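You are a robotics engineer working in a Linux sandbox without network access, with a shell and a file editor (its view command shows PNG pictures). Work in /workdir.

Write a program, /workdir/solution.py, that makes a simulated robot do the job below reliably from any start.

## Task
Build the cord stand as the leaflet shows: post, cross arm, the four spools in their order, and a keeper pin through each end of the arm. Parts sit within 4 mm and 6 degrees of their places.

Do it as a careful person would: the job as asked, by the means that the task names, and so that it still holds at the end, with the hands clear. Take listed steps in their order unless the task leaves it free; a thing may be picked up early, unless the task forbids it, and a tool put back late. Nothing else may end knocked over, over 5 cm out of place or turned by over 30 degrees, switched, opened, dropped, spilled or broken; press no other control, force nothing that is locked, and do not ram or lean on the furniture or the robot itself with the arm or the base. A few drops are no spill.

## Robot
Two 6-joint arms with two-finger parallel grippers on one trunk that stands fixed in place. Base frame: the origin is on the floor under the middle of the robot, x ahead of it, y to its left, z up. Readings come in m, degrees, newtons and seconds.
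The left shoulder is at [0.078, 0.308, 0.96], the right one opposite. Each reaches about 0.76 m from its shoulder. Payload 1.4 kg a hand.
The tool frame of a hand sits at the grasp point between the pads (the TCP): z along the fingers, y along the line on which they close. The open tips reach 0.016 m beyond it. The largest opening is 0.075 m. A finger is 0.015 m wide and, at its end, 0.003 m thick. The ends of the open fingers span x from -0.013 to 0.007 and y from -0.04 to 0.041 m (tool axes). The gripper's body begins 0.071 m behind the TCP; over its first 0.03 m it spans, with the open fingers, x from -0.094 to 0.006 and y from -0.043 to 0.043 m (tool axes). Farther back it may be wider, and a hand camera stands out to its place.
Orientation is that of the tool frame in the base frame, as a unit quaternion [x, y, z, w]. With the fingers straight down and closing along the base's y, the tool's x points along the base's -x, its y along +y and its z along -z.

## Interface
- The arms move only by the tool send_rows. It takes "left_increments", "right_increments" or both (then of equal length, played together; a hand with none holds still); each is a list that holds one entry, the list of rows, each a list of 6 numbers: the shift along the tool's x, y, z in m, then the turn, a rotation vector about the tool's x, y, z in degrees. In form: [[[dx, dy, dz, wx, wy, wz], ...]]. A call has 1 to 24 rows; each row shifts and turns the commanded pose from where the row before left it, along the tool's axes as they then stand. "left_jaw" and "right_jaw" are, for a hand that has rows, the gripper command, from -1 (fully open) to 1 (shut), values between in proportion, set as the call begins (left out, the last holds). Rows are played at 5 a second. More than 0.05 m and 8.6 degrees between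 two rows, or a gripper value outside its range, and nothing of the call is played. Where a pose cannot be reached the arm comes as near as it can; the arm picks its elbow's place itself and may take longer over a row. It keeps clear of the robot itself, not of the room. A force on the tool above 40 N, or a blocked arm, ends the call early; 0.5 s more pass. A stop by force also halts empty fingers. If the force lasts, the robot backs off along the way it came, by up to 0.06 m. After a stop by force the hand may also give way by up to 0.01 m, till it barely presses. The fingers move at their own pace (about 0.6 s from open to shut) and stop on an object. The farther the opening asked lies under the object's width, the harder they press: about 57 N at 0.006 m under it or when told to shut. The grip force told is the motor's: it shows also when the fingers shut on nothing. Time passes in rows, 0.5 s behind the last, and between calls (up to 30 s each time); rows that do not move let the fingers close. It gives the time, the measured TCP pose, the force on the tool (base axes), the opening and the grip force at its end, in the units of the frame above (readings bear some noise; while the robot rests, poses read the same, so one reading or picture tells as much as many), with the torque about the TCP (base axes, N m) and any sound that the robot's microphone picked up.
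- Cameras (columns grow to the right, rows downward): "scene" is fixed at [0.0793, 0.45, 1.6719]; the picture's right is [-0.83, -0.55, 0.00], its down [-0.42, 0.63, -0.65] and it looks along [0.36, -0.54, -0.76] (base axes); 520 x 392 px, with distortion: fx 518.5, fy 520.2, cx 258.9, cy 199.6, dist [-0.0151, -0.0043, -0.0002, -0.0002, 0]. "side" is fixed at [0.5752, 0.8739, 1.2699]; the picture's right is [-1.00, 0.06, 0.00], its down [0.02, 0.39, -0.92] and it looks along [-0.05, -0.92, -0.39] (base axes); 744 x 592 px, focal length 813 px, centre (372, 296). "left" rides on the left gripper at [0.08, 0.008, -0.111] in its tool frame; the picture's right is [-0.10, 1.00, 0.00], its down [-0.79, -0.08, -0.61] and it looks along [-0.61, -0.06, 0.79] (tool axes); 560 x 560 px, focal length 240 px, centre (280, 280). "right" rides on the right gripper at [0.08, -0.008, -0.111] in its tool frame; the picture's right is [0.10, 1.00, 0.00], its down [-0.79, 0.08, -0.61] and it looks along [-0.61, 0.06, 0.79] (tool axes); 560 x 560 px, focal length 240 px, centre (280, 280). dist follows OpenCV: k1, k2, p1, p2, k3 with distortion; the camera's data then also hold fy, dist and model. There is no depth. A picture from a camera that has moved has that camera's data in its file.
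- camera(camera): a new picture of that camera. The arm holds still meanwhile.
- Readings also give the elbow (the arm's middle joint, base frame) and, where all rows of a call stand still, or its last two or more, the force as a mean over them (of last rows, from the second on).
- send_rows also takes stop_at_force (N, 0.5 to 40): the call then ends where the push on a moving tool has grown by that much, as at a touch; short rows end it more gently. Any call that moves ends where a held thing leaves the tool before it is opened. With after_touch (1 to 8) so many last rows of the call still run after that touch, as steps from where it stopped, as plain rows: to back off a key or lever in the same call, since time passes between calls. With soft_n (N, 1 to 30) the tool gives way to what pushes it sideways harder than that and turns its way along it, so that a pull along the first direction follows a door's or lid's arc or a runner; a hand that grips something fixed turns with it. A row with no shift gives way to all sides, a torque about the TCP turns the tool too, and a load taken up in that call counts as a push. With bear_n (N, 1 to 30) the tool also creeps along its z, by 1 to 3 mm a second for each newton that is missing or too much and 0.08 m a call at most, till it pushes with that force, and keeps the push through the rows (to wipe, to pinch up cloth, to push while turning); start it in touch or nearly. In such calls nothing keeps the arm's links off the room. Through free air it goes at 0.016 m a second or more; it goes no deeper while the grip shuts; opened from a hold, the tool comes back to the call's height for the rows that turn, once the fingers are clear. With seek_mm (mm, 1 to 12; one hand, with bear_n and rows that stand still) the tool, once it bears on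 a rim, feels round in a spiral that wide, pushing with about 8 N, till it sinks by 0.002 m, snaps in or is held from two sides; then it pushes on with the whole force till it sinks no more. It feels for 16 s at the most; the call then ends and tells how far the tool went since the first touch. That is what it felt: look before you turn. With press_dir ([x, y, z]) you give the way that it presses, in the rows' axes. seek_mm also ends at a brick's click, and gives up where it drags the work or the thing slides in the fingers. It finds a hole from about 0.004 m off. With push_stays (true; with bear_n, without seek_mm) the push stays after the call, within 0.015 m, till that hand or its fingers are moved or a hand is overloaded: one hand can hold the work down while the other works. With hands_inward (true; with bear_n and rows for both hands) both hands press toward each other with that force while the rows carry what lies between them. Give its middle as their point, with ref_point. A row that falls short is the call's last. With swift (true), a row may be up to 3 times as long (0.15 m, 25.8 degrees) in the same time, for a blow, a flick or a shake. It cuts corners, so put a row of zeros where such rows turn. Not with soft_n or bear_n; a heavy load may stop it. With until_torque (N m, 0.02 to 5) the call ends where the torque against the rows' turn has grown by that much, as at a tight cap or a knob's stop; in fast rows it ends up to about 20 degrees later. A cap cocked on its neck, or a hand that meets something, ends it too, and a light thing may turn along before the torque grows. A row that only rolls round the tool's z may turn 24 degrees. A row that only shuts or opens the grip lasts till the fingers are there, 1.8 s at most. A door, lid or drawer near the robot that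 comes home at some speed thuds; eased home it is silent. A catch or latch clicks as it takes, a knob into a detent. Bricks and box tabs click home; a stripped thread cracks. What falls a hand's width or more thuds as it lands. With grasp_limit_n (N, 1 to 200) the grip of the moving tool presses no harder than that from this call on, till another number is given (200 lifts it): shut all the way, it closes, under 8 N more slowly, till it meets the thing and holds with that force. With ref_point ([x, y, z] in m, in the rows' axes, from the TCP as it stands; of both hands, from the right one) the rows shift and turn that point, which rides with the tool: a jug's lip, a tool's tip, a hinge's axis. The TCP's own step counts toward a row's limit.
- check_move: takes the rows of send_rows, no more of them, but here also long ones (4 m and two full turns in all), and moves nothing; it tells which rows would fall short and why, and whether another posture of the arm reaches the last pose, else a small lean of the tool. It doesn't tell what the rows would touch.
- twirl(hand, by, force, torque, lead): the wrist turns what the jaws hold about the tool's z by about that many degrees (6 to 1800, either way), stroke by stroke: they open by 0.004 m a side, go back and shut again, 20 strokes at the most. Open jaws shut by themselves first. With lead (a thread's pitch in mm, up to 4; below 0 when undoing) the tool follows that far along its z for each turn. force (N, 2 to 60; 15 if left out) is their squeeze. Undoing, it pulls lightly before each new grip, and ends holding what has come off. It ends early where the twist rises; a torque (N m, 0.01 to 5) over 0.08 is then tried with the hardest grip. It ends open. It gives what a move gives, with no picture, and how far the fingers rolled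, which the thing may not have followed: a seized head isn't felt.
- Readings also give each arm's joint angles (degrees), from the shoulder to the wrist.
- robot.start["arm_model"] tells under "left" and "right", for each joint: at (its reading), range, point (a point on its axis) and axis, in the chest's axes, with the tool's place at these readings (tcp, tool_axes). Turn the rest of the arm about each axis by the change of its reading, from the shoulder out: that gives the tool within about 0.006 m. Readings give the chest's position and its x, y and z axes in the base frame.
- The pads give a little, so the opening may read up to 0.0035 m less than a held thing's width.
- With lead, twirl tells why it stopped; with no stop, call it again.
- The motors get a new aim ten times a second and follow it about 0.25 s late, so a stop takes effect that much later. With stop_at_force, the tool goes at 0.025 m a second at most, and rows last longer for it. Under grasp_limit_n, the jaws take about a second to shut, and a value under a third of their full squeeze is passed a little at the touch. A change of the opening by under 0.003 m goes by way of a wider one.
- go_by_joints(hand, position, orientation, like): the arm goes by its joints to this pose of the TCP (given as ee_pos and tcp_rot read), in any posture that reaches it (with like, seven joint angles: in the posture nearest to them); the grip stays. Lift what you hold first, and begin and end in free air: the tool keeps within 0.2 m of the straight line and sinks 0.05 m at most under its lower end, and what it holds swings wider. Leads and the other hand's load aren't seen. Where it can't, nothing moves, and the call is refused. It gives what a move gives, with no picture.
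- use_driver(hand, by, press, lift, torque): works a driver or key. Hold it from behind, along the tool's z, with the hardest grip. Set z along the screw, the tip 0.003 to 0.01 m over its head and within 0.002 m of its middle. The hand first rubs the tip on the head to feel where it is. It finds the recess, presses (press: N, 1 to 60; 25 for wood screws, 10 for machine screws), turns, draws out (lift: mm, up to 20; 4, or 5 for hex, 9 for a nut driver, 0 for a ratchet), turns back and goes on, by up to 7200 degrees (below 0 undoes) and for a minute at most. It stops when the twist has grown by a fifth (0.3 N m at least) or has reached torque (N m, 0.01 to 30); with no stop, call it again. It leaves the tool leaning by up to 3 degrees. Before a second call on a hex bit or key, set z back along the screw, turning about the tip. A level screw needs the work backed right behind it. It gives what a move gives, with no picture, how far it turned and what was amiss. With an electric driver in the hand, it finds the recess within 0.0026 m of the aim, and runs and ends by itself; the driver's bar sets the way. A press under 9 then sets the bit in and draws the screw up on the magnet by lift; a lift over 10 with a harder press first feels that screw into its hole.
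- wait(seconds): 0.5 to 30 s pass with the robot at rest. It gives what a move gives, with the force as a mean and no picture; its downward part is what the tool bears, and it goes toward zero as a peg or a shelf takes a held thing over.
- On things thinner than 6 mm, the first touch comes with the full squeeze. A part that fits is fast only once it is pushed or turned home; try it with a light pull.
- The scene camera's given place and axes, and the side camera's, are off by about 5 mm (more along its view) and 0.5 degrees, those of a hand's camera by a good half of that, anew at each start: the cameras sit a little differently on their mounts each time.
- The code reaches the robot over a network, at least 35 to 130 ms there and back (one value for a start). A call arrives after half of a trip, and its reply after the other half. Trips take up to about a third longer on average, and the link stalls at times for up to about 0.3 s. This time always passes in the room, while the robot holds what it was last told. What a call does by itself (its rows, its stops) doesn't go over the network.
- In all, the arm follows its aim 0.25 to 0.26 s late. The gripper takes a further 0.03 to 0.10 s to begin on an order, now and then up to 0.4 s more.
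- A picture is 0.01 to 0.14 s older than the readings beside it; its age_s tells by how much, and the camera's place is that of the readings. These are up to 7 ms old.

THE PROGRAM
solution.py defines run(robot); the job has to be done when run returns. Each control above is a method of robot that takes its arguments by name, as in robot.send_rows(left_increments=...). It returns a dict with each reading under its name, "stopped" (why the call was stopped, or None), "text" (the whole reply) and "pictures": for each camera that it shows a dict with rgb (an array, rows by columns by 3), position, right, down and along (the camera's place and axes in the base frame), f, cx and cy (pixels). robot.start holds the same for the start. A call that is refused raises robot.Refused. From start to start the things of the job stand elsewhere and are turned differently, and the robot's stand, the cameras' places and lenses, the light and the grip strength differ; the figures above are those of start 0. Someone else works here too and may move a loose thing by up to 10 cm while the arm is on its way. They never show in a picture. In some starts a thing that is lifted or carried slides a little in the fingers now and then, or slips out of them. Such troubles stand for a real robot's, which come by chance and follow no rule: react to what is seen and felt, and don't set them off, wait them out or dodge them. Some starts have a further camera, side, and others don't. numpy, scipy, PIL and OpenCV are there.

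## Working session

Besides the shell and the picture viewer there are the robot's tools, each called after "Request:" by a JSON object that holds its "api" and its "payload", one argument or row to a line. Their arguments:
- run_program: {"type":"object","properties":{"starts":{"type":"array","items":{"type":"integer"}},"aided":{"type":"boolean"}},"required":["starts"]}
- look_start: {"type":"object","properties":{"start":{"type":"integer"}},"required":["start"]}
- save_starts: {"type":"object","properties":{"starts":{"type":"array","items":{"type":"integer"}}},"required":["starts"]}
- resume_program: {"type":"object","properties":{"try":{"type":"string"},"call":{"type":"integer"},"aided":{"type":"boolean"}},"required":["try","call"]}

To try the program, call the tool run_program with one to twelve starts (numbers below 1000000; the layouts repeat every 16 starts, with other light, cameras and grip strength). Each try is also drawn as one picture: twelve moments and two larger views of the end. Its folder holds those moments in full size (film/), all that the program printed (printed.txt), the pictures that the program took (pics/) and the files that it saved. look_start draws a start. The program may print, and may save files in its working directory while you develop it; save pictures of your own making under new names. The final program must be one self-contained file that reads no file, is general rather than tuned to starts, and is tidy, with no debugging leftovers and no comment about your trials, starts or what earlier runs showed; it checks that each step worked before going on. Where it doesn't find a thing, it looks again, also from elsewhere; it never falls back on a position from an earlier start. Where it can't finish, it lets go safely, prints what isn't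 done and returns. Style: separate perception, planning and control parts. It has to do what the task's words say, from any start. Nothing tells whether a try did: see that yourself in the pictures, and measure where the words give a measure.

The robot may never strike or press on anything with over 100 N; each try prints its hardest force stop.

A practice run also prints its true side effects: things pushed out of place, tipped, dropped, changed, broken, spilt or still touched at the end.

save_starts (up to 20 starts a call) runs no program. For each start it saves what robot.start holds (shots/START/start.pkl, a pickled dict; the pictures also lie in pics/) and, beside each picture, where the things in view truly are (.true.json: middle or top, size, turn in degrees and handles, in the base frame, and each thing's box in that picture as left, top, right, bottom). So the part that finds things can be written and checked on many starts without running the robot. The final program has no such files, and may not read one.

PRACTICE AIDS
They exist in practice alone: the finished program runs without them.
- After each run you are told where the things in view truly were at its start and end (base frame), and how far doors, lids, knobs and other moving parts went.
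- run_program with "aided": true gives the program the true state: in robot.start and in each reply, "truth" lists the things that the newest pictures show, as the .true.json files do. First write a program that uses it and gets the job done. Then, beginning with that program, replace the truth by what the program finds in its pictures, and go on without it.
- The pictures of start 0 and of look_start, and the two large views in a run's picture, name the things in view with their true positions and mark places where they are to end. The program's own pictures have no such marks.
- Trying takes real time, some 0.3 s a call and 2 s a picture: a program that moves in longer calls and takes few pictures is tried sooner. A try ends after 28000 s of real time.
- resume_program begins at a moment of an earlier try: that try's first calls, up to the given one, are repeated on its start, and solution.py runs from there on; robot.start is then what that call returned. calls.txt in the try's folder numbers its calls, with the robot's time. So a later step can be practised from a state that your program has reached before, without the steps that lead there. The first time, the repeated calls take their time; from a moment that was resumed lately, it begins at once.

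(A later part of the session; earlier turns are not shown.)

```bash
cd /workdir; cat src/e_world.py
```

```text
# ----------------------------------------------------------------------------
# What is known: the robot's own body, and the things on the table
# ----------------------------------------------------------------------------

class Calibration:
    """A Kalman filter for the difference between an arm's motors and its true joints and tool."""

    BASE, TIP, OFFSET, SAG, PLAY, LOCAL = (slice(k, k + 6) for k in range(0, 36, 6))
    LOCAL_SIGMA = np.array([0.06, 0.06, 0.08, 0.14, 0.12, 0.12]) * DEG

    def __init__(self, chain):
        self.chain = chain
        self.x = np.zeros(36)
        self.x[self.PLAY] = -0.12 * DEG
        self.P = block_diag(spread(12, 12, 12, 0.4, 0.5, 0.5), spread(0.7, 0.7, 0.7, 0.3, 0.3, 0.3),
                            np.diag((np.array([1.0, 1.0, 1.0, 3.0, 3.0, 2.5]) * DEG) ** 2),
                            np.diag((np.array([0.01, 0.1, 0.15, 0.7, 0.8, 0.5]) * DEG) ** 2),
                            np.eye(6) * (0.1 * DEG) ** 2, np.diag(self.LOCAL_SIGMA ** 2))

    def bend(self, torque, slack):
        """True joint angles less motor angles."""
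        x = self.x
        return x[self.OFFSET] + x[self.SAG] * torque + x[self.PLAY] * slack + x[self.LOCAL]

    def base(self):
        return nudge(pose(p=self.chain.base), self.x[self.BASE]) @ pose(p=-self.chain.base)

    def frames(self, q):
        """True poses of the links and the tool at true joint angles."""
        base = self.base()
        *links, tool = (base @ T for T in self.chain.frames(q))
        return [*links, nudge(tool, self.x[self.TIP])]

    def fk(self, q):
        return self.frames(q)[3]

    def ik(self, T):
        return self.chain.ik(inv(self.base()) @ T @ inv(nudge(np.eye(4), self.x[self.TIP])))

    def margin(self, q):
        return np.minimum(self.chain.margin(q), self.chain.margin(q - self.x[self.OFFSET]))

    def sensitivity(self, q, torque, slack):
        """The tool's motion, in its own axes, per unit of each unknown."""
        tool = self.chain.fk(q)
        joints = block_diag(tool[:3, :3].T, tool[:3, :3].T) @ self.chain.jacobian(q)
        return np.hstack([adjoint(inv(tool) @ pose(p=self.chain.base)), np.eye(6),
                          joints, joints * torque, joints * slack, joints])

    def travel(self, angle):
        """What was learned only for the last posture fades as the joints move away from it."""
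        keep = np.ones(36)
        keep[self.LOCAL] = np.exp(-angle / (25 * DEG))
        self.x *= keep
        self.P *= np.outer(keep, keep)
        self.P[self.LOCAL, self.LOCAL] += np.diag((1 - keep[self.LOCAL] ** 2) * self.LOCAL_SIGMA ** 2)

    def absorb(self, H, before, after, change):
        """Take in a fit that moved the tool by change and shrank its covariance from before to after."""
        gain = self.P @ H.T @ np.linalg.inv(before)
        self.x += gain @ change
        self.P -= gain @ (before - after) @ gain.T


class Body:
    """One arm as it truly stands: joints, tool, fingers, camera and what it holds."""

    READING_NOISE = spread(0.15, 0.15, 0.15, 0.04, 0.04, 0.04)
    GEAR_PLAY = 0.15 * DEG

    def __init__(self, start, side):
        self.side = side
        self.chain = Chain(start, side)
        self.model = Calibration(self.chain)
        self.mount, self.mount_cov = MOUNTS[side], spread(2, 2, 3.5, 0.25, 0.25, 0.25)
        self.mount_pictures, self.held = 0, None
        self.motors, self.slack = None, np.zeros(6)
        self.read(start)

    def read(self, reply):
        """Take in a reading; the TCP's place refines the rounded joint angles."""
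        motors = np.array(reply[self.side + "_joint angles"])[REAL_JOINTS] * DEG
        J = self.chain.jacobian(motors)[:3]
        miss = np.array(reply[self.side + "_ee_pos"]) - self.chain.fk(motors)[:3, 3]
        motors += J.T @ np.linalg.solve(J @ J.T + 0.12 ** 2 * np.eye(3), miss)
        if self.motors is not None:
            change = motors - self.motors
            self.slack = np.clip(self.slack + change * (np.abs(change) > 0.11 * DEG) / self.GEAR_PLAY, -1, 1)
            self.model.travel(np.maximum(np.abs(change) - 0.11 * DEG, 0).sum())
        self.motors, self.opening = motors, reply[self.side + "_grip_width"]
        self.force = np.array(reply[self.side + "_wrist_force"])
        self.place()

    def load_torque(self, q):
        """Torque of the held part's weight about each joint."""
        if self.held is None:
            return np.zeros(6)
        return -9.81 * self.held.kind.mass * self.chain.jacobian(q, apply(self.held.T, self.held.shape.centre))[2]

    def torque(self, q):
        return self.chain.weight_torque(q) + self.load_torque(q)

    def place(self):
        """Make new nodes for the present posture; earlier views keep the old ones."""
        torque = self.torque(self.motors)
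        self.q = self.motors + self.model.bend(torque, self.slack)
        self.H = self.model.sensitivity(self.q, torque, self.slack)
        *links, tool = self.model.frames(self.q)
        self.tool = Node(tool, cov=self.H @ self.model.P @ self.H.T + self.READING_NOISE)
        self.eye = Node(self.mount, self.tool, cov=self.mount_cov)
        self.fingers = [Node(shift(y=k * self.opening / 2), self.tool, FINGER_SHAPES[k]) for k in (1, -1)]
        self.links = [Node(T, None, shape) for T, shape in zip(links, LINKS)]
        self.palm, self.camera = Node(np.eye(4), self.tool, PALM), Node(np.eye(4), self.tool, CAMERA)
        if self.held is not None:
            self.held.parent = self.tool

    def pieces(self):
        return self.fingers + self.links + [self.palm, self.camera]

    def pieces_at(self, q, opening):
        """The arm's pieces as they would stand in another posture."""
        *links, tool = self.model.frames(q)
        fingers = [Node(tool @ shift(y=k * opening / 2), None, FINGER_SHAPES[k]) for k in (1, -1)]
        return fingers + [Node(T, None, shape) for T, shape in zip([*links, tool, tool], [*LINKS, PALM, CAMERA])]


class Rest:
    """A way in which a part can lie, and the patch by which it then shows from above."""

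    def __init__(self, R, anchor, sway, height, length, width, stuffs):
        self.T = pose(R) @ pose(p=-np.array(anchor) * MM)
        self.sway = np.array(sway) * DEG
        self.height, self.length, self.width, self.stuffs = height * MM, length * MM, width * MM, stuffs


class Kind:
    """A sort of part: its shape, mass, the turns that leave it the same, and the ways it lies.

    The first few of these ways are steady enough to leave the part in on purpose.
    """

    def __init__(self, name, shape, mass, twins, rests, steady=2):
        self.name, self.shape, self.mass, self.twins = name, shape, mass, twins
        self.rests, self.steady = rests, steady
        self.round = len(twins) > 4


class Part(Node):
    """A part of the kit. It is lost (place unknown), loose, held or built in."""

    def __init__(self, name, kind):
        super().__init__(np.eye(4), None, kind.shape, None)
        self.name, self.kind, self.state = name, kind, "lost"

    def centre(self):
        return apply(self.world(), self.shape.centre)


ON_SIDE = spin(1, np.pi / 2)
AROUND = turn(2, np.arange(0, 360, 10))


def post_kind():
    return Kind("post", post_shape(), 0.04, turn(2, [0, 90, 180, 270]),
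                [Rest(ON_SIDE, (0, 0, 62), (4, 4), 14, 100, 16, [WOOD]),
                 Rest(np.eye(3), (0, 0, 62), (0.3, 0.3), 62, 16, 16, [WOOD])])


def arm_kind():
    rests = [Rest(spin(0, roll * DEG), (0, 0, ROD_HEIGHT), (4, 12), height, 236, 8, [STEEL, WOOD])
             for roll, height in ((0, 26), (90, 17), (180, 11))]
    return Kind("arm", arm_shape(), 0.12, turn(2, [0, 180]), rests)


def spool_kind(colour):
    stuffs = [colour, colour + CORD]
    return Kind("spool", spool_shape(colour), 0.04, np.vstack([AROUND, AROUND @ turn(0, 180)]),
                [Rest(ON_SIDE, ORIGIN, (9, 0.1), 24, 34, 34, stuffs),
                 Rest(np.eye(3), ORIGIN, (5, 5), 20, 34, 34, stuffs)])


def pin_kind():
    return Kind("pin", pin_shape(), 0.005, AROUND,
                [Rest(ON_SIDE, ORIGIN, (5, 0.1), 6.4, 9, 9, [YELLOW]),
                 Rest(np.eye(3), ORIGIN, (1, 1), PIN_TIP, 9, 9, [YELLOW]),
                 Rest(spin(0, np.pi), ORIGIN, (1, 1), HEAD_HALF, 9, 9, [YELLOW])], steady=1)


class World:
    """The things on the table. The board's pose, once found, anchors the world frame."""

    CELL = 2 * MM
    AREA = np.array([[-0.28, -0.64], [0.36, 0.64]])

    def __init__(self):
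        self.board = Node(np.eye(4), None, board_shape())
        self.table = Node(np.eye(4), self.board, table_shape())
        self.foot = Node(pose(p=np.array(FOOT_ON_BOARD) * MM), self.board, foot_shape(),
                         spread(2, 2, 0.05, 0.02, 0.02, 1))
        self.post, self.arm = Part("post", post_kind()), Part("cross arm", arm_kind())
        self.spools = [Part(name + " spool", spool_kind(colour)) for name, colour
                       in (("red", RED), ("black", BLACK), ("blue", BLUE), ("green", GREEN))]
        pin = pin_kind()
        self.pins = [Part("keeper pin", pin), Part("keeper pin", pin)]
        self.parts = [self.post, self.arm, *self.spools, *self.pins]
        self.leaflet = None
        self.cells = np.dstack(np.meshgrid(*[np.arange(a, b, self.CELL) for a, b in self.AREA.T], indexing="ij"))
        self.chart()

    def chart(self):
        """Map the height and material of whatever a part can lie on, in the board's frame."""
        far, T = 50.0, self.board.world()
        rays = unit(at_height(self.cells.reshape(-1, 2), -far)) @ T[:3, :3].T
        depth, stuff, _ = cast(self.furniture(), apply(T, far * EZ), rays)
        self.heights = (far + depth * (rays @ T[:3, 2])).reshape(self.cells.shape[:2])
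        self.stuffs = stuff.reshape(self.cells.shape[:2])

    def ground(self, points):
        """Height of the surface under world points."""
        T = self.board.T
        index = np.round((((points - T[:3, 3]) @ T[:3, :2]) - self.AREA[0]) / self.CELL).astype(int)
        index = np.clip(index, 0, np.array(self.heights.shape) - 1)
        return T[2, 3] + self.heights[index[..., 0], index[..., 1]]

    def set_down(self, T, shape):
        """The poses T, raised or lowered until the shape just touches the surface."""
        points = apply(T, shape.probes)
        return moved(T, (self.ground(points) - points[..., 2]).max(-1)[..., None] * EZ)

    def furniture(self):
        return [self.table, self.board, self.foot]

    def with_state(self, *states):
        return [part for part in self.parts if part.state in states]

    def things(self, *but):
        """Everything whose place is known."""
        return self.furniture() + [part for part in self.with_state("loose", "held", "built") if part not in but]

    def sockets(self, part):
        """Poses in which the board holds such a part upright."""
        places = {"post": [HOLDER_ON_BOARD], "pin": [(-75.1, y, PIN_TIP + 1) for y in (-225.2, -280.2)]}
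        return [self.board.T @ pose(p=np.array(p) * MM) for p in places.get(part.kind.name, ())]
```

```bash
cd /workdir; cat src/f_eyes.py
```

```text
# ----------------------------------------------------------------------------
# Looking: the board, the hands' true places, and the parts
# ----------------------------------------------------------------------------

def lookup(image, pixels, outside):
    """Nearest-pixel values of an image."""
    index = np.round(np.clip(pixels, -2, 9999)).astype(int)
    within = (index >= 0).all(-1) & (index < image.shape[1::-1]).all(-1)
    return np.where(within, image[index[..., 1] * within, index[..., 0] * within], outside)


def wide(image):
    """Only those bright areas of a map that are wider than any part, or that run off its rim."""
    padded = np.pad(image, 20, constant_values=1)
    return cv2.morphologyEx(padded, cv2.MORPH_OPEN, np.ones((21, 21)))[20:-20, 20:-20]


class Evidence:
    """How much better each pixel of a view suits a part than what is known to be there."""

    def __init__(self, view, things):
        self.view = view
        self.depth, stuff = view.expect(things)
        self.usual = np.zeros(stuff.shape, np.float32)
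        for known in np.unique(stuff):
            self.usual[stuff == known] = colour_odds(view.tones[stuff == known], known)
        self.plain = cv2.morphologyEx(stuff.astype(np.uint8), cv2.MORPH_GRADIENT, np.ones((3, 3))) == 0
        self.floor = (stuff != TABLE) | (self.usual > np.maximum(colour_odds(view.tones, STEEL), 0))
        self._gains = {}

    def gain(self, stuff):
        if stuff not in self._gains:
            odds = colour_odds(self.view.tones, stuff) - self.usual
            self._gains[stuff] = (np.tanh(odds / 3) * self.plain).astype(np.float32)
        return self._gains[stuff]

    def visible(self, points):
        """Pixels of world points, their distances, and which of them nothing known hides."""
        pixels, depth = self.view.project(points)
        distance = norm(points - self.view.eye.world()[:3, 3])
        return pixels, distance, (depth > 0.03) & (lookup(self.depth, pixels, 0) > distance - 4 * MM)

    def vote(self, shape, T):
        """For each pose of a shape: the gain over its visible skin, and that skin's size in pixels."""
        points = apply(T, shape.skin)
        pixels, distance, seen = self.visible(points)
        normals = shape.skin_normals @ np.swapaxes(T[..., :3, :3], -1, -2)
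        facing = ((self.view.eye.world()[:3, 3] - points) * normals).sum(-1) / distance
        area = seen * np.maximum(facing, 0) * shape.skin_area * (self.view.f / distance) ** 2
        gains = np.zeros(area.shape)
        for stuff in np.unique(shape.skin_stuff):
            some = shape.skin_stuff == stuff
            gains[..., some] = lookup(self.gain(stuff), pixels[..., some, :], 0)
        return (gains * area).sum(-1), area.sum(-1)


class Finder:
    """Searches a set of views for parts whose place is not known."""

    def __init__(self, world, views):
        self.world, self.views = world, views
        self.evidence = [Evidence(view, world.things()) for view in views]
        self.off_table = wide(1 - self._from_above(0, lambda e: e.floor)[0]) > 0.55

    def leaflet(self):
        """A solid that covers the leaflet: the wide thing behind the board, leaning away."""
        cells = self.world.cells[::2, ::2]
        behind = self.off_table & (cells[..., 0] > BOARD_HALF[0] * MM) & (np.abs(cells[..., 1]) < 0.42)
        _, labels, stats, _ = cv2.connectedComponentsWithStats(behind.astype(np.uint8))
        if len(stats) < 2 or stats[1:, cv2.CC_STAT_AREA].max() < 100:
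            return None
        patch = cells[labels == 1 + stats[1:, cv2.CC_STAT_AREA].argmax()]
        base = at_height(cv2.convexHull(patch.astype(np.float32))[:, 0], -BOARD_THICK * MM)
        shape = Shape(10)
        shape.solids.append(Solid(np.vstack([base, base + (0.2, 0, 0), base + (0.12, 0, 0.24)]), ANY))
        return Node(np.eye(4), self.world.board, shape.done())

    def _from_above(self, height, image_of):
        """An image of every view, laid on the map at a height and averaged; and the number of views."""
        world = self.world
        level = np.minimum(world.heights, 0)[::2, ::2, None] + height
        points = apply(world.board.T, np.dstack([world.cells[::2, ::2], level]))
        total, count = np.zeros(level.shape[:2], np.float32), np.zeros(level.shape[:2], np.float32)
        for evidence in self.evidence:
            pixels, distance, seen = evidence.visible(points)
            weight = seen * np.minimum(evidence.view.f / distance / 600, 1)
            total += weight * lookup(image_of(evidence), pixels, 0)
            count += weight
        return total / (count + 0.2), points

    def _candidates(self, rest, near):
        """Places and headings (x, y, yaw) at which the map shows the patch of a part lying so."""
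        cell = 2 * self.world.CELL
        gain, points = self._from_above(rest.height, lambda e: np.max([e.gain(s) for s in rest.stuffs], 0))
        gain = np.where(self.off_table, -0.5, gain - 2 * wide(np.maximum(cv2.dilate(gain, np.ones((3, 3))), 0)))
        reach = int(rest.length / cell / 2) + 2
        offsets = np.dstack(np.mgrid[-reach:reach + 1, -reach:reach + 1]) * cell
        yaws = np.arange(0, 180, 3 if rest.length > 2 * rest.width else 180) * DEG
        responses = []
        for yaw in yaws:
            along = np.abs(offsets @ spin(2, yaw)[:2, :2])
            kernel = np.clip((np.array([rest.length, rest.width]) / 2 - along) / cell + 0.5, 0, 1).prod(2)
            responses.append(cv2.filter2D(gain.astype(np.float32), -1, kernel / kernel.sum()))
        best, heading = np.max(responses, 0), yaws[np.argmax(responses, 0)]
        if near is not None:
            best[norm(points[..., :2] - near[0][:2]) > near[1]] = -1
        found = []
        while len(found) < 3 and best.max() > 0.08:
            at = np.unravel_index(best.argmax(), best.shape)
            found.append((*points[at][:2], heading[at] + np.arctan2(*self.world.board.T[1::-1, 0])))
            best[norm(points[..., :2] - points[at][:2]) < max(0.02, rest.length / 3)] = -1
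        return found

    def merit(self, shape, T):
        """The mean gain over the shape's skin; a pose that shows little of it counts for less."""
        votes = [evidence.vote(shape, T) for evidence in self.evidence]
        return sum(gain / np.sqrt(area + 20) for gain, area in votes)

    def _settle(self, part, rest, x, y, yaw):
        """The resting pose near a candidate that best explains the colours."""
        def poses(v):
            R = spin(2, v[:, 2]) @ spin(1, v[:, 3]) @ spin(0, v[:, 4])
            return self.world.set_down(pose(R, at_height(v[:, :2], 0)) @ rest.T, part.shape)

        def score(v):
            return self.merit(part.shape, poses(v)) - 0.15 * ((v[:, 3:] / rest.sway) ** 2).sum(1)

        long = rest.length > 2 * rest.width
        yaws = yaw + np.arange(0, 360, 180 if long else 15) * DEG
        first = np.array([(x, y, a, 0, 0) for a in yaws])
        sigmas = np.r_[5 * MM, 5 * MM, (2 if long else 20) * DEG, rest.sway]
        best, merit = climb(score, first[score(first).argmax()], np.diag(sigmas ** 2), 5, 80)
        return merit, poses(best[None])[0]

    def find(self, part, near=None):
        """Look for one part, anywhere or within near = (point, radius). True if it was found."""
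        world = self.world
        guesses = [self._settle(part, rest, *at) for rest in part.kind.rests for at in self._candidates(rest, near)]
        guesses = [T for _, T in sorted(guesses, key=lambda guess: -guess[0])[:4]]
        others, results = world.things(part), []
        for T in guesses + world.sockets(part):
            trial = Node(T, None, part.shape, loose_doubt(part.kind, T, 2.5, 5))
            sets, (cov,) = fit(self.views, [trial], others + [trial], [trial], 4)
            share, length = support(sets, trial)
            gain, area = np.sum([evidence.vote(part.shape, trial.T) for evidence in self.evidence], 0)
            room = min(thing.shape.distance(apply(inv(thing.world()) @ trial.T, part.shape.probes)).min()
                       for thing in others if thing is not world.board)
            if share > 0.58 and length > 40 and gain > 0.1 * area and room > -4 * MM:
                results.append((share + 0.5 * gain / area, trial.T, cov))
        if not results:
            return False
        _, part.T, part.cov = max(results, key=lambda result: result[0])
        part.parent, part.state = None, "loose"
        self.evidence = [Evidence(view, world.things()) for view in self.views]
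        return True


def in_axes_of(T, cov):
    """A covariance given in the outer frame's axes, as seen in the axes of T."""
    R = block_diag(T[:3, :3], T[:3, :3])
    return R.T @ cov @ R


def about_centre(kind, cov):
    """A part's covariance from that of its middle; a round part's spin is not estimated."""
    if kind.round:
        cov = cov.copy()
        cov[5, :], cov[:, 5], cov[5, 5] = 0, 0, (0.05 * DEG) ** 2
    to_centre = adjoint(pose(p=kind.shape.centre))
    return to_centre @ cov @ to_centre.T


def loose_doubt(kind, T, mm, degrees):
    """Covariance for a part that lies at about T: its height is known better than its place."""
    return about_centre(kind, in_axes_of(T, spread(mm, mm, mm / 2.5, degrees / 1.5, degrees / 1.5, degrees)))


def grip_doubt(kind, T, mm, degrees):
    """Covariance for a part at about T in the tool frame: it slides and turns between the pads."""
    to_part = adjoint(inv(T))
    cov = to_part @ spread(mm, mm / 5, mm, degrees / 4, degrees, degrees / 4) @ to_part.T
    return about_centre(kind, cov) if kind.round else cov


def refit(views, part, scene, doubts):
    """Measure a part anew, doubting its pose more and more until it fits the views.

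    Returns True if it fits, False if it is not there, and None if too little of it shows.
    """
    first, cov = part.T, part.cov
    results = []
    for doubt in doubts:
        part.T, part.cov = first, cov + doubt
        sets, (after,) = fit(views, [part], scene, [part], 4)
        share, length = support(sets, part)
        results.append((share - 0.1 * len(results), length, part.T, after))
        if share > 0.78 or length < 40:
            break
    share, length, T, after = max(results, key=lambda result: result[0])
    fits = share > 0.5 and length >= 40
    part.T, part.cov = (T, after) if fits else (first, cov)
    return True if fits else (False if length >= 70 else None)


class Eyes:
    """Takes pictures and keeps the world and the bodies true to them."""

    def __init__(self, robot, world, bodies):
        self.robot, self.world, self.bodies = robot, world, bodies
        self.fixed = {}
        for name in ("scene", "side"):
            picture = robot.start["pictures"].get(name)
            if picture is not None:
                axes = np.column_stack([picture["right"], picture["down"], picture["along"]])
                self.fixed[name] = Node(pose(Rotation.from_matrix(axes).as_matrix(), picture["position"]),
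                                        cov=spread(8, 8, 14, 0.7, 0.7, 0.7))

    def _take(self, name):
        picture = self.robot.camera(camera=name)["pictures"][name]
        own = self.bodies.get(name)
        pieces = [piece for body in self.bodies.values() if body is not own for piece in body.pieces()]
        if own is None:
            return View(picture, self.fixed[name], pieces)
        return View(picture, own.eye, pieces + own.fingers + [own.palm])

    def _blueness(self, view):
        """+1 where a view shows the board, -1 where it doesn't, 0 where the robot is in the way."""
        free = cv2.erode((view.expect([])[1] == ANY).astype(np.uint8), np.ones((9, 9)))
        blue = np.tanh(6 * (view.tones[..., 2] - view.tones[..., 1] - 0.18))
        return cv2.GaussianBlur(blue * free, (0, 0), 2)

    def _board_pattern(self):
        """Points on and around the board, in its frame, with +1 for those that are blue."""
        world = self.world
        points = np.dstack([world.cells, world.heights])[::5, ::5].reshape(-1, 3)
        signs = np.where(world.stuffs[::5, ::5].ravel() == BOARD, 1.0, -1.0)
        near = (np.abs(points[:, :2]) < (np.array(BOARD_HALF) + 45) * MM).all(1)
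        return points[near], signs[near]

    def find_board(self, with_hands):
        """Place the board, and with it the world. Returns the fixed cameras' views, or None."""
        views = [self._take(name) for name in list(self.fixed) + list(self.bodies) * with_hands]
        maps = [self._blueness(view) for view in views]
        points, signs = self._board_pattern()

        def poses(v):
            return pose(spin(2, v[:, 3]), v[:, :3])

        def score(v):
            placed = apply(poses(v), points)
            agree = sum(lookup(image, view.project(placed)[0], 0) @ signs for view, image in zip(views, maps))
            return agree - 8 * ((v[:, 2] - 0.75) / 0.015) ** 2

        cov = np.diag(np.array([0.08, 0.12, 0.01, 6 * DEG]) ** 2)
        best, agreement = climb(score, np.array([0.47, 0, 0.75, 0]), cov, 9)
        if agreement < 0.25 * len(points):
            return None
        self.world.board.T = poses(best[None])[0]
        return [view for view in views[:len(self.fixed)] if self._register(view, view.eye, True) is not None]

    def _align(self, view, node):
        """Bring a camera whose place is known only roughly near enough for the edges to be found."""
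        points, signs = self._board_pattern()
        points = apply(self.world.board.T, points)
        first, eye_in_node = node.T, inv(node.world()) @ view.eye.world()
        depth = view.project(points)[1]
        weights = signs * np.clip(view.f / np.maximum(depth, 0.1) / 600, 0, 1.5) * (depth > 0.05)
        image, precision = self._blueness(view), np.linalg.inv(node.cov)

        def score(x):
            local = apply(inv(nudge(first, x) @ eye_in_node), points)
            pixels = view.centre + view.f * local[..., :2] / np.maximum(local[..., 2:], 1e-3)
            return lookup(image, pixels, 0) @ weights - 2 * ((x @ precision) * x).sum(1)

        return nudge(first, climb(score, np.zeros(6), 1.5 * node.cov, 8)[0])

    def _register(self, view, node, rough):
        """Fit a camera's node to the board and the foot. Returns its covariance then, or None."""
        world = self.world
        landmarks = [world.board, world.foot]
        first, cov, foot, tones = node.T, node.cov, world.foot.T, view.tones
        for attempt in range(int(rough), 3):
            node.cov = cov * (1, 1, 9)[attempt]
            view.tones = tones.copy()
            node.T = guess = self._align(view, node) if attempt else first
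            view.balance(view.expect(world.things())[1])
            node.T = first
            sets, (after, foot_after) = fit([view], landmarks, world.things(), [node, world.foot], 5,
                                            (guess, spread(5, 5, 5, 1, 1, 1)) if attempt else None)
            share, length = support(sets, *landmarks)
            if share > 0.6 or (length < 100 and not attempt):
                world.foot.cov = foot_after + spread(0.1, 0.1, 0.001, 0.001, 0.001, 0.05)
                information = np.linalg.inv(after) - np.linalg.inv(node.cov) + np.linalg.inv(cov)
                node.cov = after + spread(0.1, 0.1, 0.1, 0.01, 0.01, 0.01)
                return np.linalg.inv(information)
            node.T, node.cov, world.foot.T = first, cov, foot
        return None

    def _fit_mount(self, view, body):
        """The fingers' outline tells how the camera sits on the hand."""
        sets, (cov,) = fit([view], body.fingers, [], [body.eye], 4)
        if support(sets, *body.fingers)[0] > 0.6:
            body.mount, body.mount_cov = body.eye.T, cov + spread(0.2, 0.2, 0.2, 0.02, 0.02, 0.02)
            body.mount_pictures += 1
        body.eye.T = body.mount

    def look(self, name):
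        """A new picture with its camera placed by what it shows, or None if it can't be placed."""
        view = self._take(name)
        body = self.bodies.get(name)
        if body is None:
            return None if self._register(view, view.eye, False) is None else view
        if body.mount_pictures < 3 and body.held is None and body.opening > 0.07:
            self._fit_mount(view, body)
        tool, predicted, before = body.tool, body.tool.T, body.tool.cov
        after = self._register(view, tool, np.trace(before[3:, 3:]) > (1.2 * DEG) ** 2)
        if after is None:
            return None
        body.model.absorb(body.H, before, after, gap(predicted, tool.T))
        body.q = body.model.ik(tool.T)
        return view

    def measure(self, views, part):
        """Measure a part whose pose is about known. True: done, False: it's not there, None: not seen."""
        kind, T = part.kind, part.T
        if part.state == "held":
            doubts = [grip_doubt(kind, T, *by) for by in ((0.3, 0.7), (2.5, 5), (6, 12))]
        elif part.state == "built":
            doubts = [about_centre(kind, spread(*by)) for by in ((0.2,) * 3 + (0.3,) * 3, (2,) * 3 + (2,) * 3)]
        else:
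            doubts = [loose_doubt(kind, T, *by) for by in ((0.8, 1.5), (3, 6), (7, 12))]
        return refit(views, part, self.world.things(), doubts)

    def review(self, view):
        """Measure the loose parts that show well in a view; those that have gone are lost."""
        for part in self.world.with_state("loose"):
            pixels, depth = view.project(apply(part.T, part.shape.corners))
            if 0.03 < depth.min() < 0.42 and view.inside(pixels).mean() > 0.6:
                if self.measure([view], part) is False:
                    part.state = "lost"

    def find_in_seat(self, views, part, seat):
        """Look for a part all along its way into a seat. Returns how far out it is, or None."""
        results = []
        for out in np.arange(0, seat.depth, 6 * MM):
            trial = Node(seat.T @ shift(z=out), seat.base, part.shape, about_centre(part.kind, spread(1, 1, 3, 2, 2, 2)))
            sets, (cov,) = fit(views, [trial], self.world.things(part) + [trial], [trial], 4)
            share, length = support(sets, trial)
            results.append((share * (length > 30), trial.T, cov))
            if results[-1][0] > 0.9:
                break
        share, T, cov = max(results, key=lambda result: result[0])
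        note("   in seat", share, len(results))
        if share < 0.55:
            return None
        part.T, part.cov, part.parent, part.state = T, cov, seat.base, "built"
        return gap(seat.T, T)[2]
```

```bash
cd /workdir; cat src/g_plan.py
```

```text
# ============================================================================
# PLANNING
# ============================================================================

class Seat:
    """Where a part belongs on the thing that carries it. It goes in along the seat's -z."""

    def __init__(self, base, T, tip, depth, let_go, slack, force):
        self.base, self.T, self.force = base, T, force
        self.tip, self.depth, self.let_go, self.slack = -tip * MM * EZ, depth * MM, let_go * MM, slack * MM

    def goal(self, out=0.0):
        """The part's pose in the world while it is still so far out."""
        return self.base.world() @ self.T @ shift(z=out)


def post_seat(world):
    return Seat(world.foot, shift(z=PLATE_TOP * MM), 0, FOOT_TOP - PLATE_TOP, 0, 0.8, 6)


def arm_seat(world):
    return Seat(world.post, shift(z=POST_SHOULDER * MM) @ turn(2, 90), 0, POST_TOP - POST_SHOULDER, 0, 1.0, 6)


def spool_seat(world, end, rank):
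    """The end is +1 for the robot's left; the rank counts the spools between this one and the hub."""
    middle = HUB_HALF + SPOOL_HALF * (1 + 2 * rank)
    T = shift(end * middle * MM, 0, ROD_HEIGHT * MM) @ turn(1, 90 * end)
    return Seat(world.arm, T, SPOOL_HALF, ROD_END + SPOOL_HALF - middle, 0, 1.2, 1)


def pin_seat(world, end):
    T = shift(end * PIN_HOLE * MM, 0, (ROD_HEIGHT + ROD_RADIUS + HEAD_HALF) * MM)
    return Seat(world.arm, T, PIN_TIP, PIN_TIP - HEAD_HALF, 12, 0.6, 0)


def leaflet_steps(world):
    """The leaflet's steps: the parts that will do, and their seat."""
    red, black, blue, green = world.spools
    return [([world.post], post_seat(world)), ([world.arm], arm_seat(world)),
            ([red], spool_seat(world, -1, 0)), ([black], spool_seat(world, 1, 0)),
            ([blue], spool_seat(world, -1, 1)), ([green], spool_seat(world, 1, 1)),
            (world.pins, pin_seat(world, -1)), (world.pins, pin_seat(world, 1))]


def levelled(kind, T):
    """A round part's pose, spun so that its y is level."""
    return T @ pose(spin(2, np.arctan2(T[2, 1], T[2, 0]))) if kind.round and abs(T[2, 2]) < 0.9 else T


def nearest_twin(kind, T, like):
    """The pose that looks the same as T and is turned least from like."""
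    twins = T @ kind.twins
    T = twins[np.einsum("kij,ij->k", twins[:, :3, :3], like[:3, :3]).argmax()]
    return T @ pose(spin(2, gap(T, like)[5])) if kind.round else T


# ----------------------------------------------------------------------------
# Grips
# ----------------------------------------------------------------------------

def finger_probes(opening):
    return np.vstack([FINGER_SHAPES[k].probes + k * opening / 2 * EY for k in (1, -1)])


HAND_PROBES = np.vstack([PALM.probes, CAMERA.probes])
HAND_CORNERS = np.vstack([PALM.corners, CAMERA.corners])


class Grips:
    """Poses of the tool in a part's frame, with their widths and costs. Some serve only to carry."""

    def __init__(self, kind):
        rows = [(frame @ turn(1, 180 + tilt) @ pose(p=-np.array(pad) * MM), width * MM, cost, fits)
                for frame, tilt, pad, width, cost, fits in getattr(self, "_" + kind.name)()]
        rows = [row for row in rows if self._clear(kind.shape, *row[:2])]
        self.T, self.width, self.cost, self.fits = (np.array(column) for column in zip(*rows))

    def with_one_more(self, T, width):
        more = copy.copy(self)
        more.T, more.width = np.vstack([self.T, T[None]]), np.append(self.width, width)
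        more.cost, more.fits = np.append(self.cost, 0), np.append(self.fits, True)
        return more

    @staticmethod
    def _clear(shape, T, width):
        return (shape.distance(apply(T, finger_probes(width + 6 * MM))).min() > 0.5 * MM
                and shape.distance(apply(T, HAND_PROBES)).min() > 10 * MM)

    @staticmethod
    def _post():
        for height, tilt in itertools.product((72, 90), range(-120, 121, 15)):
            yield shift(z=height * MM), tilt, (-2, 0, 0), 2 * POST_HALF, abs(tilt) / 150, True

    @staticmethod
    def _arm():
        for roll, tilt in itertools.product((0, 90, 180, 270), range(-45, 46, 15)):
            width = HUB_TOP if roll % 180 else 2 * HUB_HALF
            yield shift(z=20 * MM) @ turn(0, roll), tilt, (-2, 0, 2), width, abs(tilt) / 150, roll == 0
        for x, roll, tilt in itertools.product((-36, 36), range(0, 360, 15), (-30, -15, 0, 15, 30)):
            frame = shift(x * MM, 0, ROD_HEIGHT * MM) @ turn(0, roll)
            yield frame, tilt, (-1, 0, 5), 2 * ROD_RADIUS, 1.5, True

    @staticmethod
    def _spool():
        for tilt in range(0, 180, 10):
            yield np.eye(4), tilt, (-3.5, 0, 2), 2 * CORD_RADIUS, abs(tilt - 90) / 120, True
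        yield turn(0, 90), 0, (-3.5, 0, -4), 2 * SPOOL_HALF, 0.5, False

    @staticmethod
    def _pin():
        """For a pin that lies, the pads' lower corner reaches only a little past its axis."""
        tip, _, half_width, _ = FINGER[-1]
        for tilt in range(0, 360, 10):
            yield np.eye(4), tilt, (0, 0, 6), 2 * HEAD_RADIUS, 0.0, True
            along, across = np.cos(tilt * DEG), np.sin(tilt * DEG)
            for up, cost in ((0, 0.2), (3, 0.5)) if abs(across) > 0.6 else ():
                end = ((half_width * abs(along) - 5) * np.sign(across), 0, up - 1.3 * half_width * abs(across) * along)
                yield pose(p=np.array(end) * MM), tilt, (0, 0, tip), 2 * HEAD_RADIUS, cost + along ** 2, True


# ----------------------------------------------------------------------------
# Room to move
# ----------------------------------------------------------------------------

TRUNK = Node(np.eye(4), None, block_shape((-200, 150, 420, 780, 905)))
WIDEST = 0.075
FLOOR_EASE = 4.5


def clearances(points, obstacles, floor_ease=1.0, limit=0.025):
    """For each list of points, the least distance to the obstacles."""
    flat = points.reshape(-1, 3)
    each = [thing.shape.distance(apply(inv(thing.world()), flat), limit, floor_ease) for thing in obstacles]
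    return np.min(each, 0).reshape(points.shape[:-1]).min(-1)


def clearance(points, obstacles, floor_ease=1.0):
    return clearances(points, obstacles, floor_ease).min()


class Space:
    """The room that some obstacles leave to one arm; ease is added to the clearances."""

    def __init__(self, body, obstacles, ease=0.0):
        self.body, self.model, self.obstacles, self.ease = body, body.model, obstacles, ease

    def joints(self, poses):
        """The joint angles for tool poses, or None if one of them is out of reach."""
        q = self.model.ik(poses)
        return q if self.model.margin(q).min() > 2.5 * DEG else None

    def arm_room(self, q):
        """Least clearance of the links, the palm and the camera, whose shapes are rough."""
        _, fore, wrist, tool = self.model.frames(q)
        points = np.concatenate([apply(fore, LINKS[1].probes), apply(wrist, LINKS[2].probes),
                                 apply(tool, HAND_PROBES)], -2)
        return clearance(points, self.obstacles) - 8 * MM + 2 * self.ease

    def finger_room(self, poses, opening):
        """Least clearance of the fingers, which may come nearer to a floor than to other things."""
        return clearance(apply(poses, finger_probes(opening)), self.obstacles, FLOOR_EASE) + self.ease

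    def room(self, q, opening):
        """Least clearance of the whole arm and of what it holds."""
        tool, held = self.model.fk(q), self.body.held
        least = min(self.arm_room(q), clearance(apply(tool, finger_probes(opening)), self.obstacles))
        if held is not None:
            least = min(least, clearance(apply(tool @ held.T, held.shape.probes), self.obstacles))
        return least

    def _between(self, a, b):
        """Postures on the way from a to b, about 20 mm apart for the hand."""
        A, B = self.model.fk(np.array([a, b]))
        x = gap(A, B)
        count = int(max((norm(x[:3]) + 0.12 * norm(x[3:])) / 0.02, np.abs(b - a).max() / (4 * DEG))) + 2
        return np.linspace(a, b, count)

    def raised(self, q, height):
        """A posture so much higher, drawn back toward the shoulder if need be."""
        T = self.model.fk(q)
        inward = unit((self.body.chain.base - T[:3, 3]) * (1, 1, 0))
        for back in (0, 0.3, 0.7, 1.2):
            higher = self.joints(moved(T, height * (EZ + back * inward)))
            if higher is not None:
                return higher
        return q

    def route(self, goal, opening):
        """Postures from the present one to a goal, clear of everything; None if there is no way."""
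        start = self.body.q
        ends = [(self.model.fk(q)[:3, 3], self.room(q, opening)) for q in (start, goal)]

        def free(path):
            places = self.model.fk(path)[:, :3, 3]
            need = np.min([room - 2 * MM + 0.12 * norm(places - end) for end, room in ends], 0).clip(None, 12 * MM)
            return self.model.margin(path[1:]).min() > 0 and all(
                self.room(path[k:k + 3], opening) >= need[k:k + 3].min() for k in range(0, len(path), 3))

        random = np.random.default_rng(2)
        heights = sorted(itertools.product((0, 0.04, 0.09, 0.15, 0.22), repeat=2), key=sum)
        for attempt, (first, last) in enumerate(heights * 3):
            stops = [start, self.raised(start, first), self.raised(goal, last), goal]
            if attempt >= len(heights):
                stops.insert(2, self.raised((stops[1] + stops[2]) / 2 + random.normal(0, 15 * DEG, 6), 0.08))
            path = np.vstack([start] + [self._between(a, b)[1:] for a, b in zip(stops, stops[1:])
                                        if np.abs(a - b).max() > 0.1 * DEG] + [goal])
            if free(path):
                return path
        return None


def strain(margin):
    """The cost of working near a joint's limit."""
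    return np.where(margin > 3 * DEG, np.maximum(1 - margin / (20 * DEG), 0) ** 2 * 2, np.inf)


def crowding(room, least, plenty):
    """The cost of a small clearance."""
    return np.inf if room < least else 3 * max((plenty - room) / (plenty - least), 0) ** 2


class Visit:
    """How the open hand gets to and from a tool pose: the way it backs off, and its opening."""

    def __init__(self, tool, away, opening, cost):
        self.tool, self.away, self.opening, self.cost = tool, away, opening, cost


class Leg:
    """One carry of a part by one hand, to a resting place or to its seat."""

    def __init__(self, body, width, take, give, source, target, final, cost):
        self.body, self.width, self.take, self.give = body, width, take, give
        self.source, self.target, self.final, self.cost = source, target, final, cost


STAND_OFF, LIFT, HOVER = 0.055, 0.045, 0.012


def visit_part(space, tool, width, part):
    """The best way for the open hand to and from a part (a node) that it grips at this pose."""
    best = Visit(tool, ORIGIN, width, np.inf)
    for up in (0, 0.5, 2):
        away = unit(up * EZ - tool[:3, 2]) * STAND_OFF
        poses = moved(tool, np.linspace(0, 1, 8)[:, None] * away)
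        q = space.joints(poses)
        if q is None or best.cost < 0.1 * up:
            continue
        cost = crowding(Space(space.body, space.obstacles + [part], space.ease).arm_room(q[::2]), 0, 12 * MM) + 0.1 * up
        for spare, price in ((20 * MM, 0), (13 * MM, 0.3), (8 * MM, 1.0), (5 * MM, 2.0)):
            if cost + price < best.cost:
                total = cost + price + crowding(space.finger_room(poses, width + spare), 2 * MM, 6 * MM)
                if total < best.cost:
                    best = Visit(tool, away, width + spare, total)
    return best


def visit_rest(space, tool, width, part):
    """Taking a part from where it lies, or putting it there."""
    poses = moved(tool, np.linspace(0, LIFT, 5)[:, None] * EZ)
    q = space.joints(poses)
    if q is None or space.finger_room(poses, width) < 2 * MM or space.arm_room(q[::2]) < 0:
        return Visit(tool, ORIGIN, width, np.inf)
    return visit_part(space, tool, width, part)


def visit_seat(space, tool, width, part, seat):
    """Putting a part into its seat."""
    poses = moved(tool, np.linspace(seat.let_go, seat.depth + HOVER, 12)[:, None] * seat.goal()[:3, 2])
    q = space.joints(poses)
    cost = np.inf if q is None else crowding(space.finger_room(poses, width), 1 * MM, 4 * MM)
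    if cost < np.inf:
        cost += crowding(space.arm_room(q), 2 * MM, 15 * MM) + strain(space.model.margin(q).min())
    if cost == np.inf:
        return Visit(tool, ORIGIN, width, np.inf)
    visit = visit_part(space, poses[0], width, part)
    visit.cost += cost
    return visit


class WaySearch:
    """The cheapest way of a part to its seat, over places, hands and grips.

    Place 0 is where the part lies, place 1 its seat, and the rest are places to put it down
    between two legs. Costs are guessed for all choices and worked out only along the best way.
    now are the obstacles at present, later those once the first leg is done.
    """

    STOP_COST = 3.0

    def __init__(self, planner, part, seat, now, later):
        self.planner, self.part, self.seat, self.now, self.later = planner, part, seat, now, later
        self.bodies, self.grips = list(planner.bodies.values()), planner.grips[part.kind.name]
        self.places, self.visits, self.ease = [levelled(part.kind, part.world()), seat.goal()], {}, 0.0
        for hand, body in enumerate(self.bodies):
            if body.held is part:
                self.visits[0, hand, len(self.grips.T), 0] = Visit(body.tool.T, ORIGIN, body.opening, 0.0)
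                self.grips, self.ease = self.grips.with_one_more(inv(part.T), body.opening + 1 * MM), 1.5 * MM
        into_seat = self._guess(self.places[1], later, 1 * MM, seat.goal()[:3, 2] * seat.let_go)
        into_seat[:, ~self.grips.fits] = np.inf
        from_here = np.full_like(into_seat, np.inf) if self.visits else self._guess(self.places[0], now, 2 * MM, ORIGIN)
        self.costs = np.stack([from_here, into_seat])
        for key in self.visits:
            self.costs[key] = 0

    def _guess(self, place, obstacles, least, offset):
        """For each hand, grip and twin: the cost by reach and by room at the gripping pose alone."""
        tools = moved(place @ self.part.kind.twins @ self.grips.T[:, None], offset)
        costs = np.full((len(self.bodies),) + tools.shape[:2], np.inf)
        some = tools[..., 2, 2] < 0.35
        for hand, body in enumerate(self.bodies):
            costs[hand][some] = strain(body.model.margin(body.model.ik(tools[some])))
        for width in np.unique(self.grips.width):
            some = (costs.min(0) < np.inf) & (self.grips.width == width)[:, None]
            if some.any():
                fingers = np.vstack([FINGER_SHAPES[k].corners + k * width / 2 * EY for k in (1, -1)])
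                tight = clearances(apply(tools[some], fingers), obstacles, FLOOR_EASE, 5 * MM) < least - self.ease
                tight |= clearances(apply(tools[some], HAND_CORNERS), obstacles, 1.0, 10 * MM) < 8 * MM - self.ease
                costs[:, some] += np.where(tight, np.inf, 0)
        return costs

    def _add_resting_places(self):
        places = self.planner.resting_places(self.part, self.later)
        floors = self.planner.world.furniture()
        self.costs = np.stack(list(self.costs) + [self._guess(T, floors, 2 * MM, ORIGIN) for T in places])
        self.places += places

    def _work_out(self, place, hand, grip, twin):
        node = Node(self.places[place] @ self.part.kind.twins[twin], None, self.part.shape)
        space = Space(self.bodies[hand], self.later if place else self.now, self.ease)
        arguments = space, node.T @ self.grips.T[grip], self.grips.width[grip], node
        visit = visit_seat(*arguments, self.seat) if place == 1 else visit_rest(*arguments)
        self.visits[place, hand, grip, twin] = visit
        self.costs[place, hand, grip, twin] += visit.cost
        return visit.cost

    def _cheapest(self, stops):
        """The cost of the best way by present costs, and its visits as (place, hand, grip, twin)."""
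        least = self.costs.min(3).reshape(len(self.places), -1)
        carry = np.tile(self.grips.cost, len(self.bodies))
        ahead, choices = least[1] + carry, []
        for _ in range(stops):
            onward = least[2:] + ahead
            through = least[2:] + onward.min(1, keepdims=True)
            choices.append((through.argmin(0), onward.argmin(1)))
            ahead = through.min(0) + carry + self.STOP_COST
        holds, route = [(least[0] + ahead).argmin()], [0]
        for where, onward in reversed(choices):
            route.append(2 + where[holds[-1]])
            holds.append(onward[route[-1] - 2])
        route.append(1)
        keys = [(place, *divmod(hold, len(self.grips.cost))) for k, hold in enumerate(holds) for place in route[k:k + 2]]
        return (least[0] + ahead).min(), [(*key, self.costs[key].argmin()) for key in keys]

    def first_leg(self, stops=(0, 1, 2)):
        """The first leg of the best way with one of these numbers of stops, or None."""
        best, bound = None, np.inf
        for count in stops:
            if bound <= self.STOP_COST * count + 0.5 or self.costs[:2].min((1, 2, 3)).max() == np.inf:
                break
            if count and len(self.places) == 2:
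                self._add_resting_places()
            for _ in range(600 if len(self.places) > 2 or not count else 0):
                total, keys = self._cheapest(count)
                fresh = sorted((key for key in keys if key not in self.visits), key=lambda key: key[0] > 1)
                if total >= bound:
                    break
                if not fresh:
                    best, bound = self._leg(*keys[:2], total), total
                    break
                for key in fresh:
                    if self._work_out(*key) > 0.5:
                        break
        return best

    def _leg(self, take, give, cost):
        twins = self.part.kind.twins
        place, hand, grip, twin = give
        return Leg(self.bodies[hand], self.grips.width[grip], self.visits[take], self.visits[give],
                   self.places[0] @ twins[take[3]], self.places[place] @ twins[twin], place == 1, cost)


class Planner:
    """Chooses hands, grips, resting places and viewpoints."""

    def __init__(self, world, bodies):
        self.world, self.bodies = world, bodies
        self.grips = {part.kind.name: Grips(part.kind) for part in self.world.parts[:3] + self.world.pins[:1]}

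    def obstacles(self, *but):
        """What stands on and around the table."""
        things = [thing for thing in self.world.things(*but) if thing not in self.world.with_state("held")]
        return things + [TRUNK] + [self.world.leaflet] * (self.world.leaflet is not None)

    def space(self, body):
        """The room that is there just now, with the other arm where it stands."""
        other = self.other(body)
        return Space(body, self.obstacles() + other.pieces() + [other.held] * (other.held is not None))

    def other(self, body):
        return next(b for b in self.bodies.values() if b is not body)

    def resting_places(self, part, obstacles):
        """Free, level places on the board and the poses in which the part can be left there."""
        world, random, places = self.world, np.random.default_rng(3), []
        others = [thing for thing in obstacles if thing not in (world.table, world.board)]
        choices = list(itertools.product((-0.09, -0.03, 0.03, 0.085), np.arange(-0.30, 0.31, 0.04),
                                         part.kind.rests[:part.kind.steady], range(0, 360, 30)))
        random.shuffle(choices)
        for x, y, rest, yaw in sorted(choices, key=lambda c: abs(c[1]) * random.uniform()):
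            T = world.board.T @ shift(x, y) @ turn(2, yaw) @ rest.T
            points = apply(T, part.shape.probes)
            wider = points + 8 * MM * unit(points - points.mean(0))
            if np.abs(world.ground(wider) - world.board.T[2, 3]).max() < 1 * MM:
                T = world.set_down(T, part.shape)
                if clearance(apply(T, part.shape.probes), others) > 18 * MM:
                    places.append(T)
            if len(places) == 60:
                break
        return places

    def viewpoint(self, body, points, distance, dislike, keep_off=()):
        """A posture from which the hand's camera sees some points, and its cost; (None, inf) if there is none.

        dislike gives the costs of lines of sight. keep_off are further obstacles, which hide nothing.
        """
        aim = unit(body.mount[:3, :3] @ (0, -0.33, 1))
        tools = pose(spin(2, np.arange(0, 360, 15)[:, None, None] * DEG)
                     @ spin(1, np.arange(102, 226, 12)[:, None] * DEG)
                     @ spin(2, np.arange(-90, 91, 30) * DEG)).reshape(-1, 4, 4)
        sights = tools[:, :3, :3] @ aim
        eyes = np.mean(points, 0) - distance * sights
        q = body.model.ik(moved(tools, eyes - apply(tools, body.mount[:3, 3])))
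        costs = strain(body.model.margin(q)) + dislike(sights) + 0.15 * np.nan_to_num(norm(q - body.q))
        screens = self.space(body).obstacles
        space = Space(body, screens + list(keep_off))
        for k in np.argsort(costs)[:250]:
            if costs[k] == np.inf:
                break
            to = points - eyes[k]
            if (cast(screens, eyes[k], unit(to))[0] > norm(to) - 0.02).all() and space.room(q[k], body.opening) > 12 * MM:
                return q[k], costs[k]
        return None, np.inf

    def watchpoint(self, body, holder, postures, points, axis):
        """Where a free hand can watch an insertion across the sight of the holder, who takes these postures."""
        own = unit(np.cross(axis, points[0] - holder.eye.world()[:3, 3]))
        swept = [piece for q in postures for piece in holder.pieces_at(q, holder.opening + 20 * MM)]

        def dislike(sights):
            return 4 * (1 - norm(np.cross(own, np.cross(axis, sights)))) + 3 * (sights[:, 2] + 0.45) ** 2

        best, least = None, np.inf
        for distance, price in ((0.21, 0), (0.26, 0.5), (0.33, 1.2)):
            if least > price + 1:
                q, cost = self.viewpoint(body, points, distance, dislike, swept)
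                best, least = (q, cost + price) if cost + price < least else (best, least)
        return best
```

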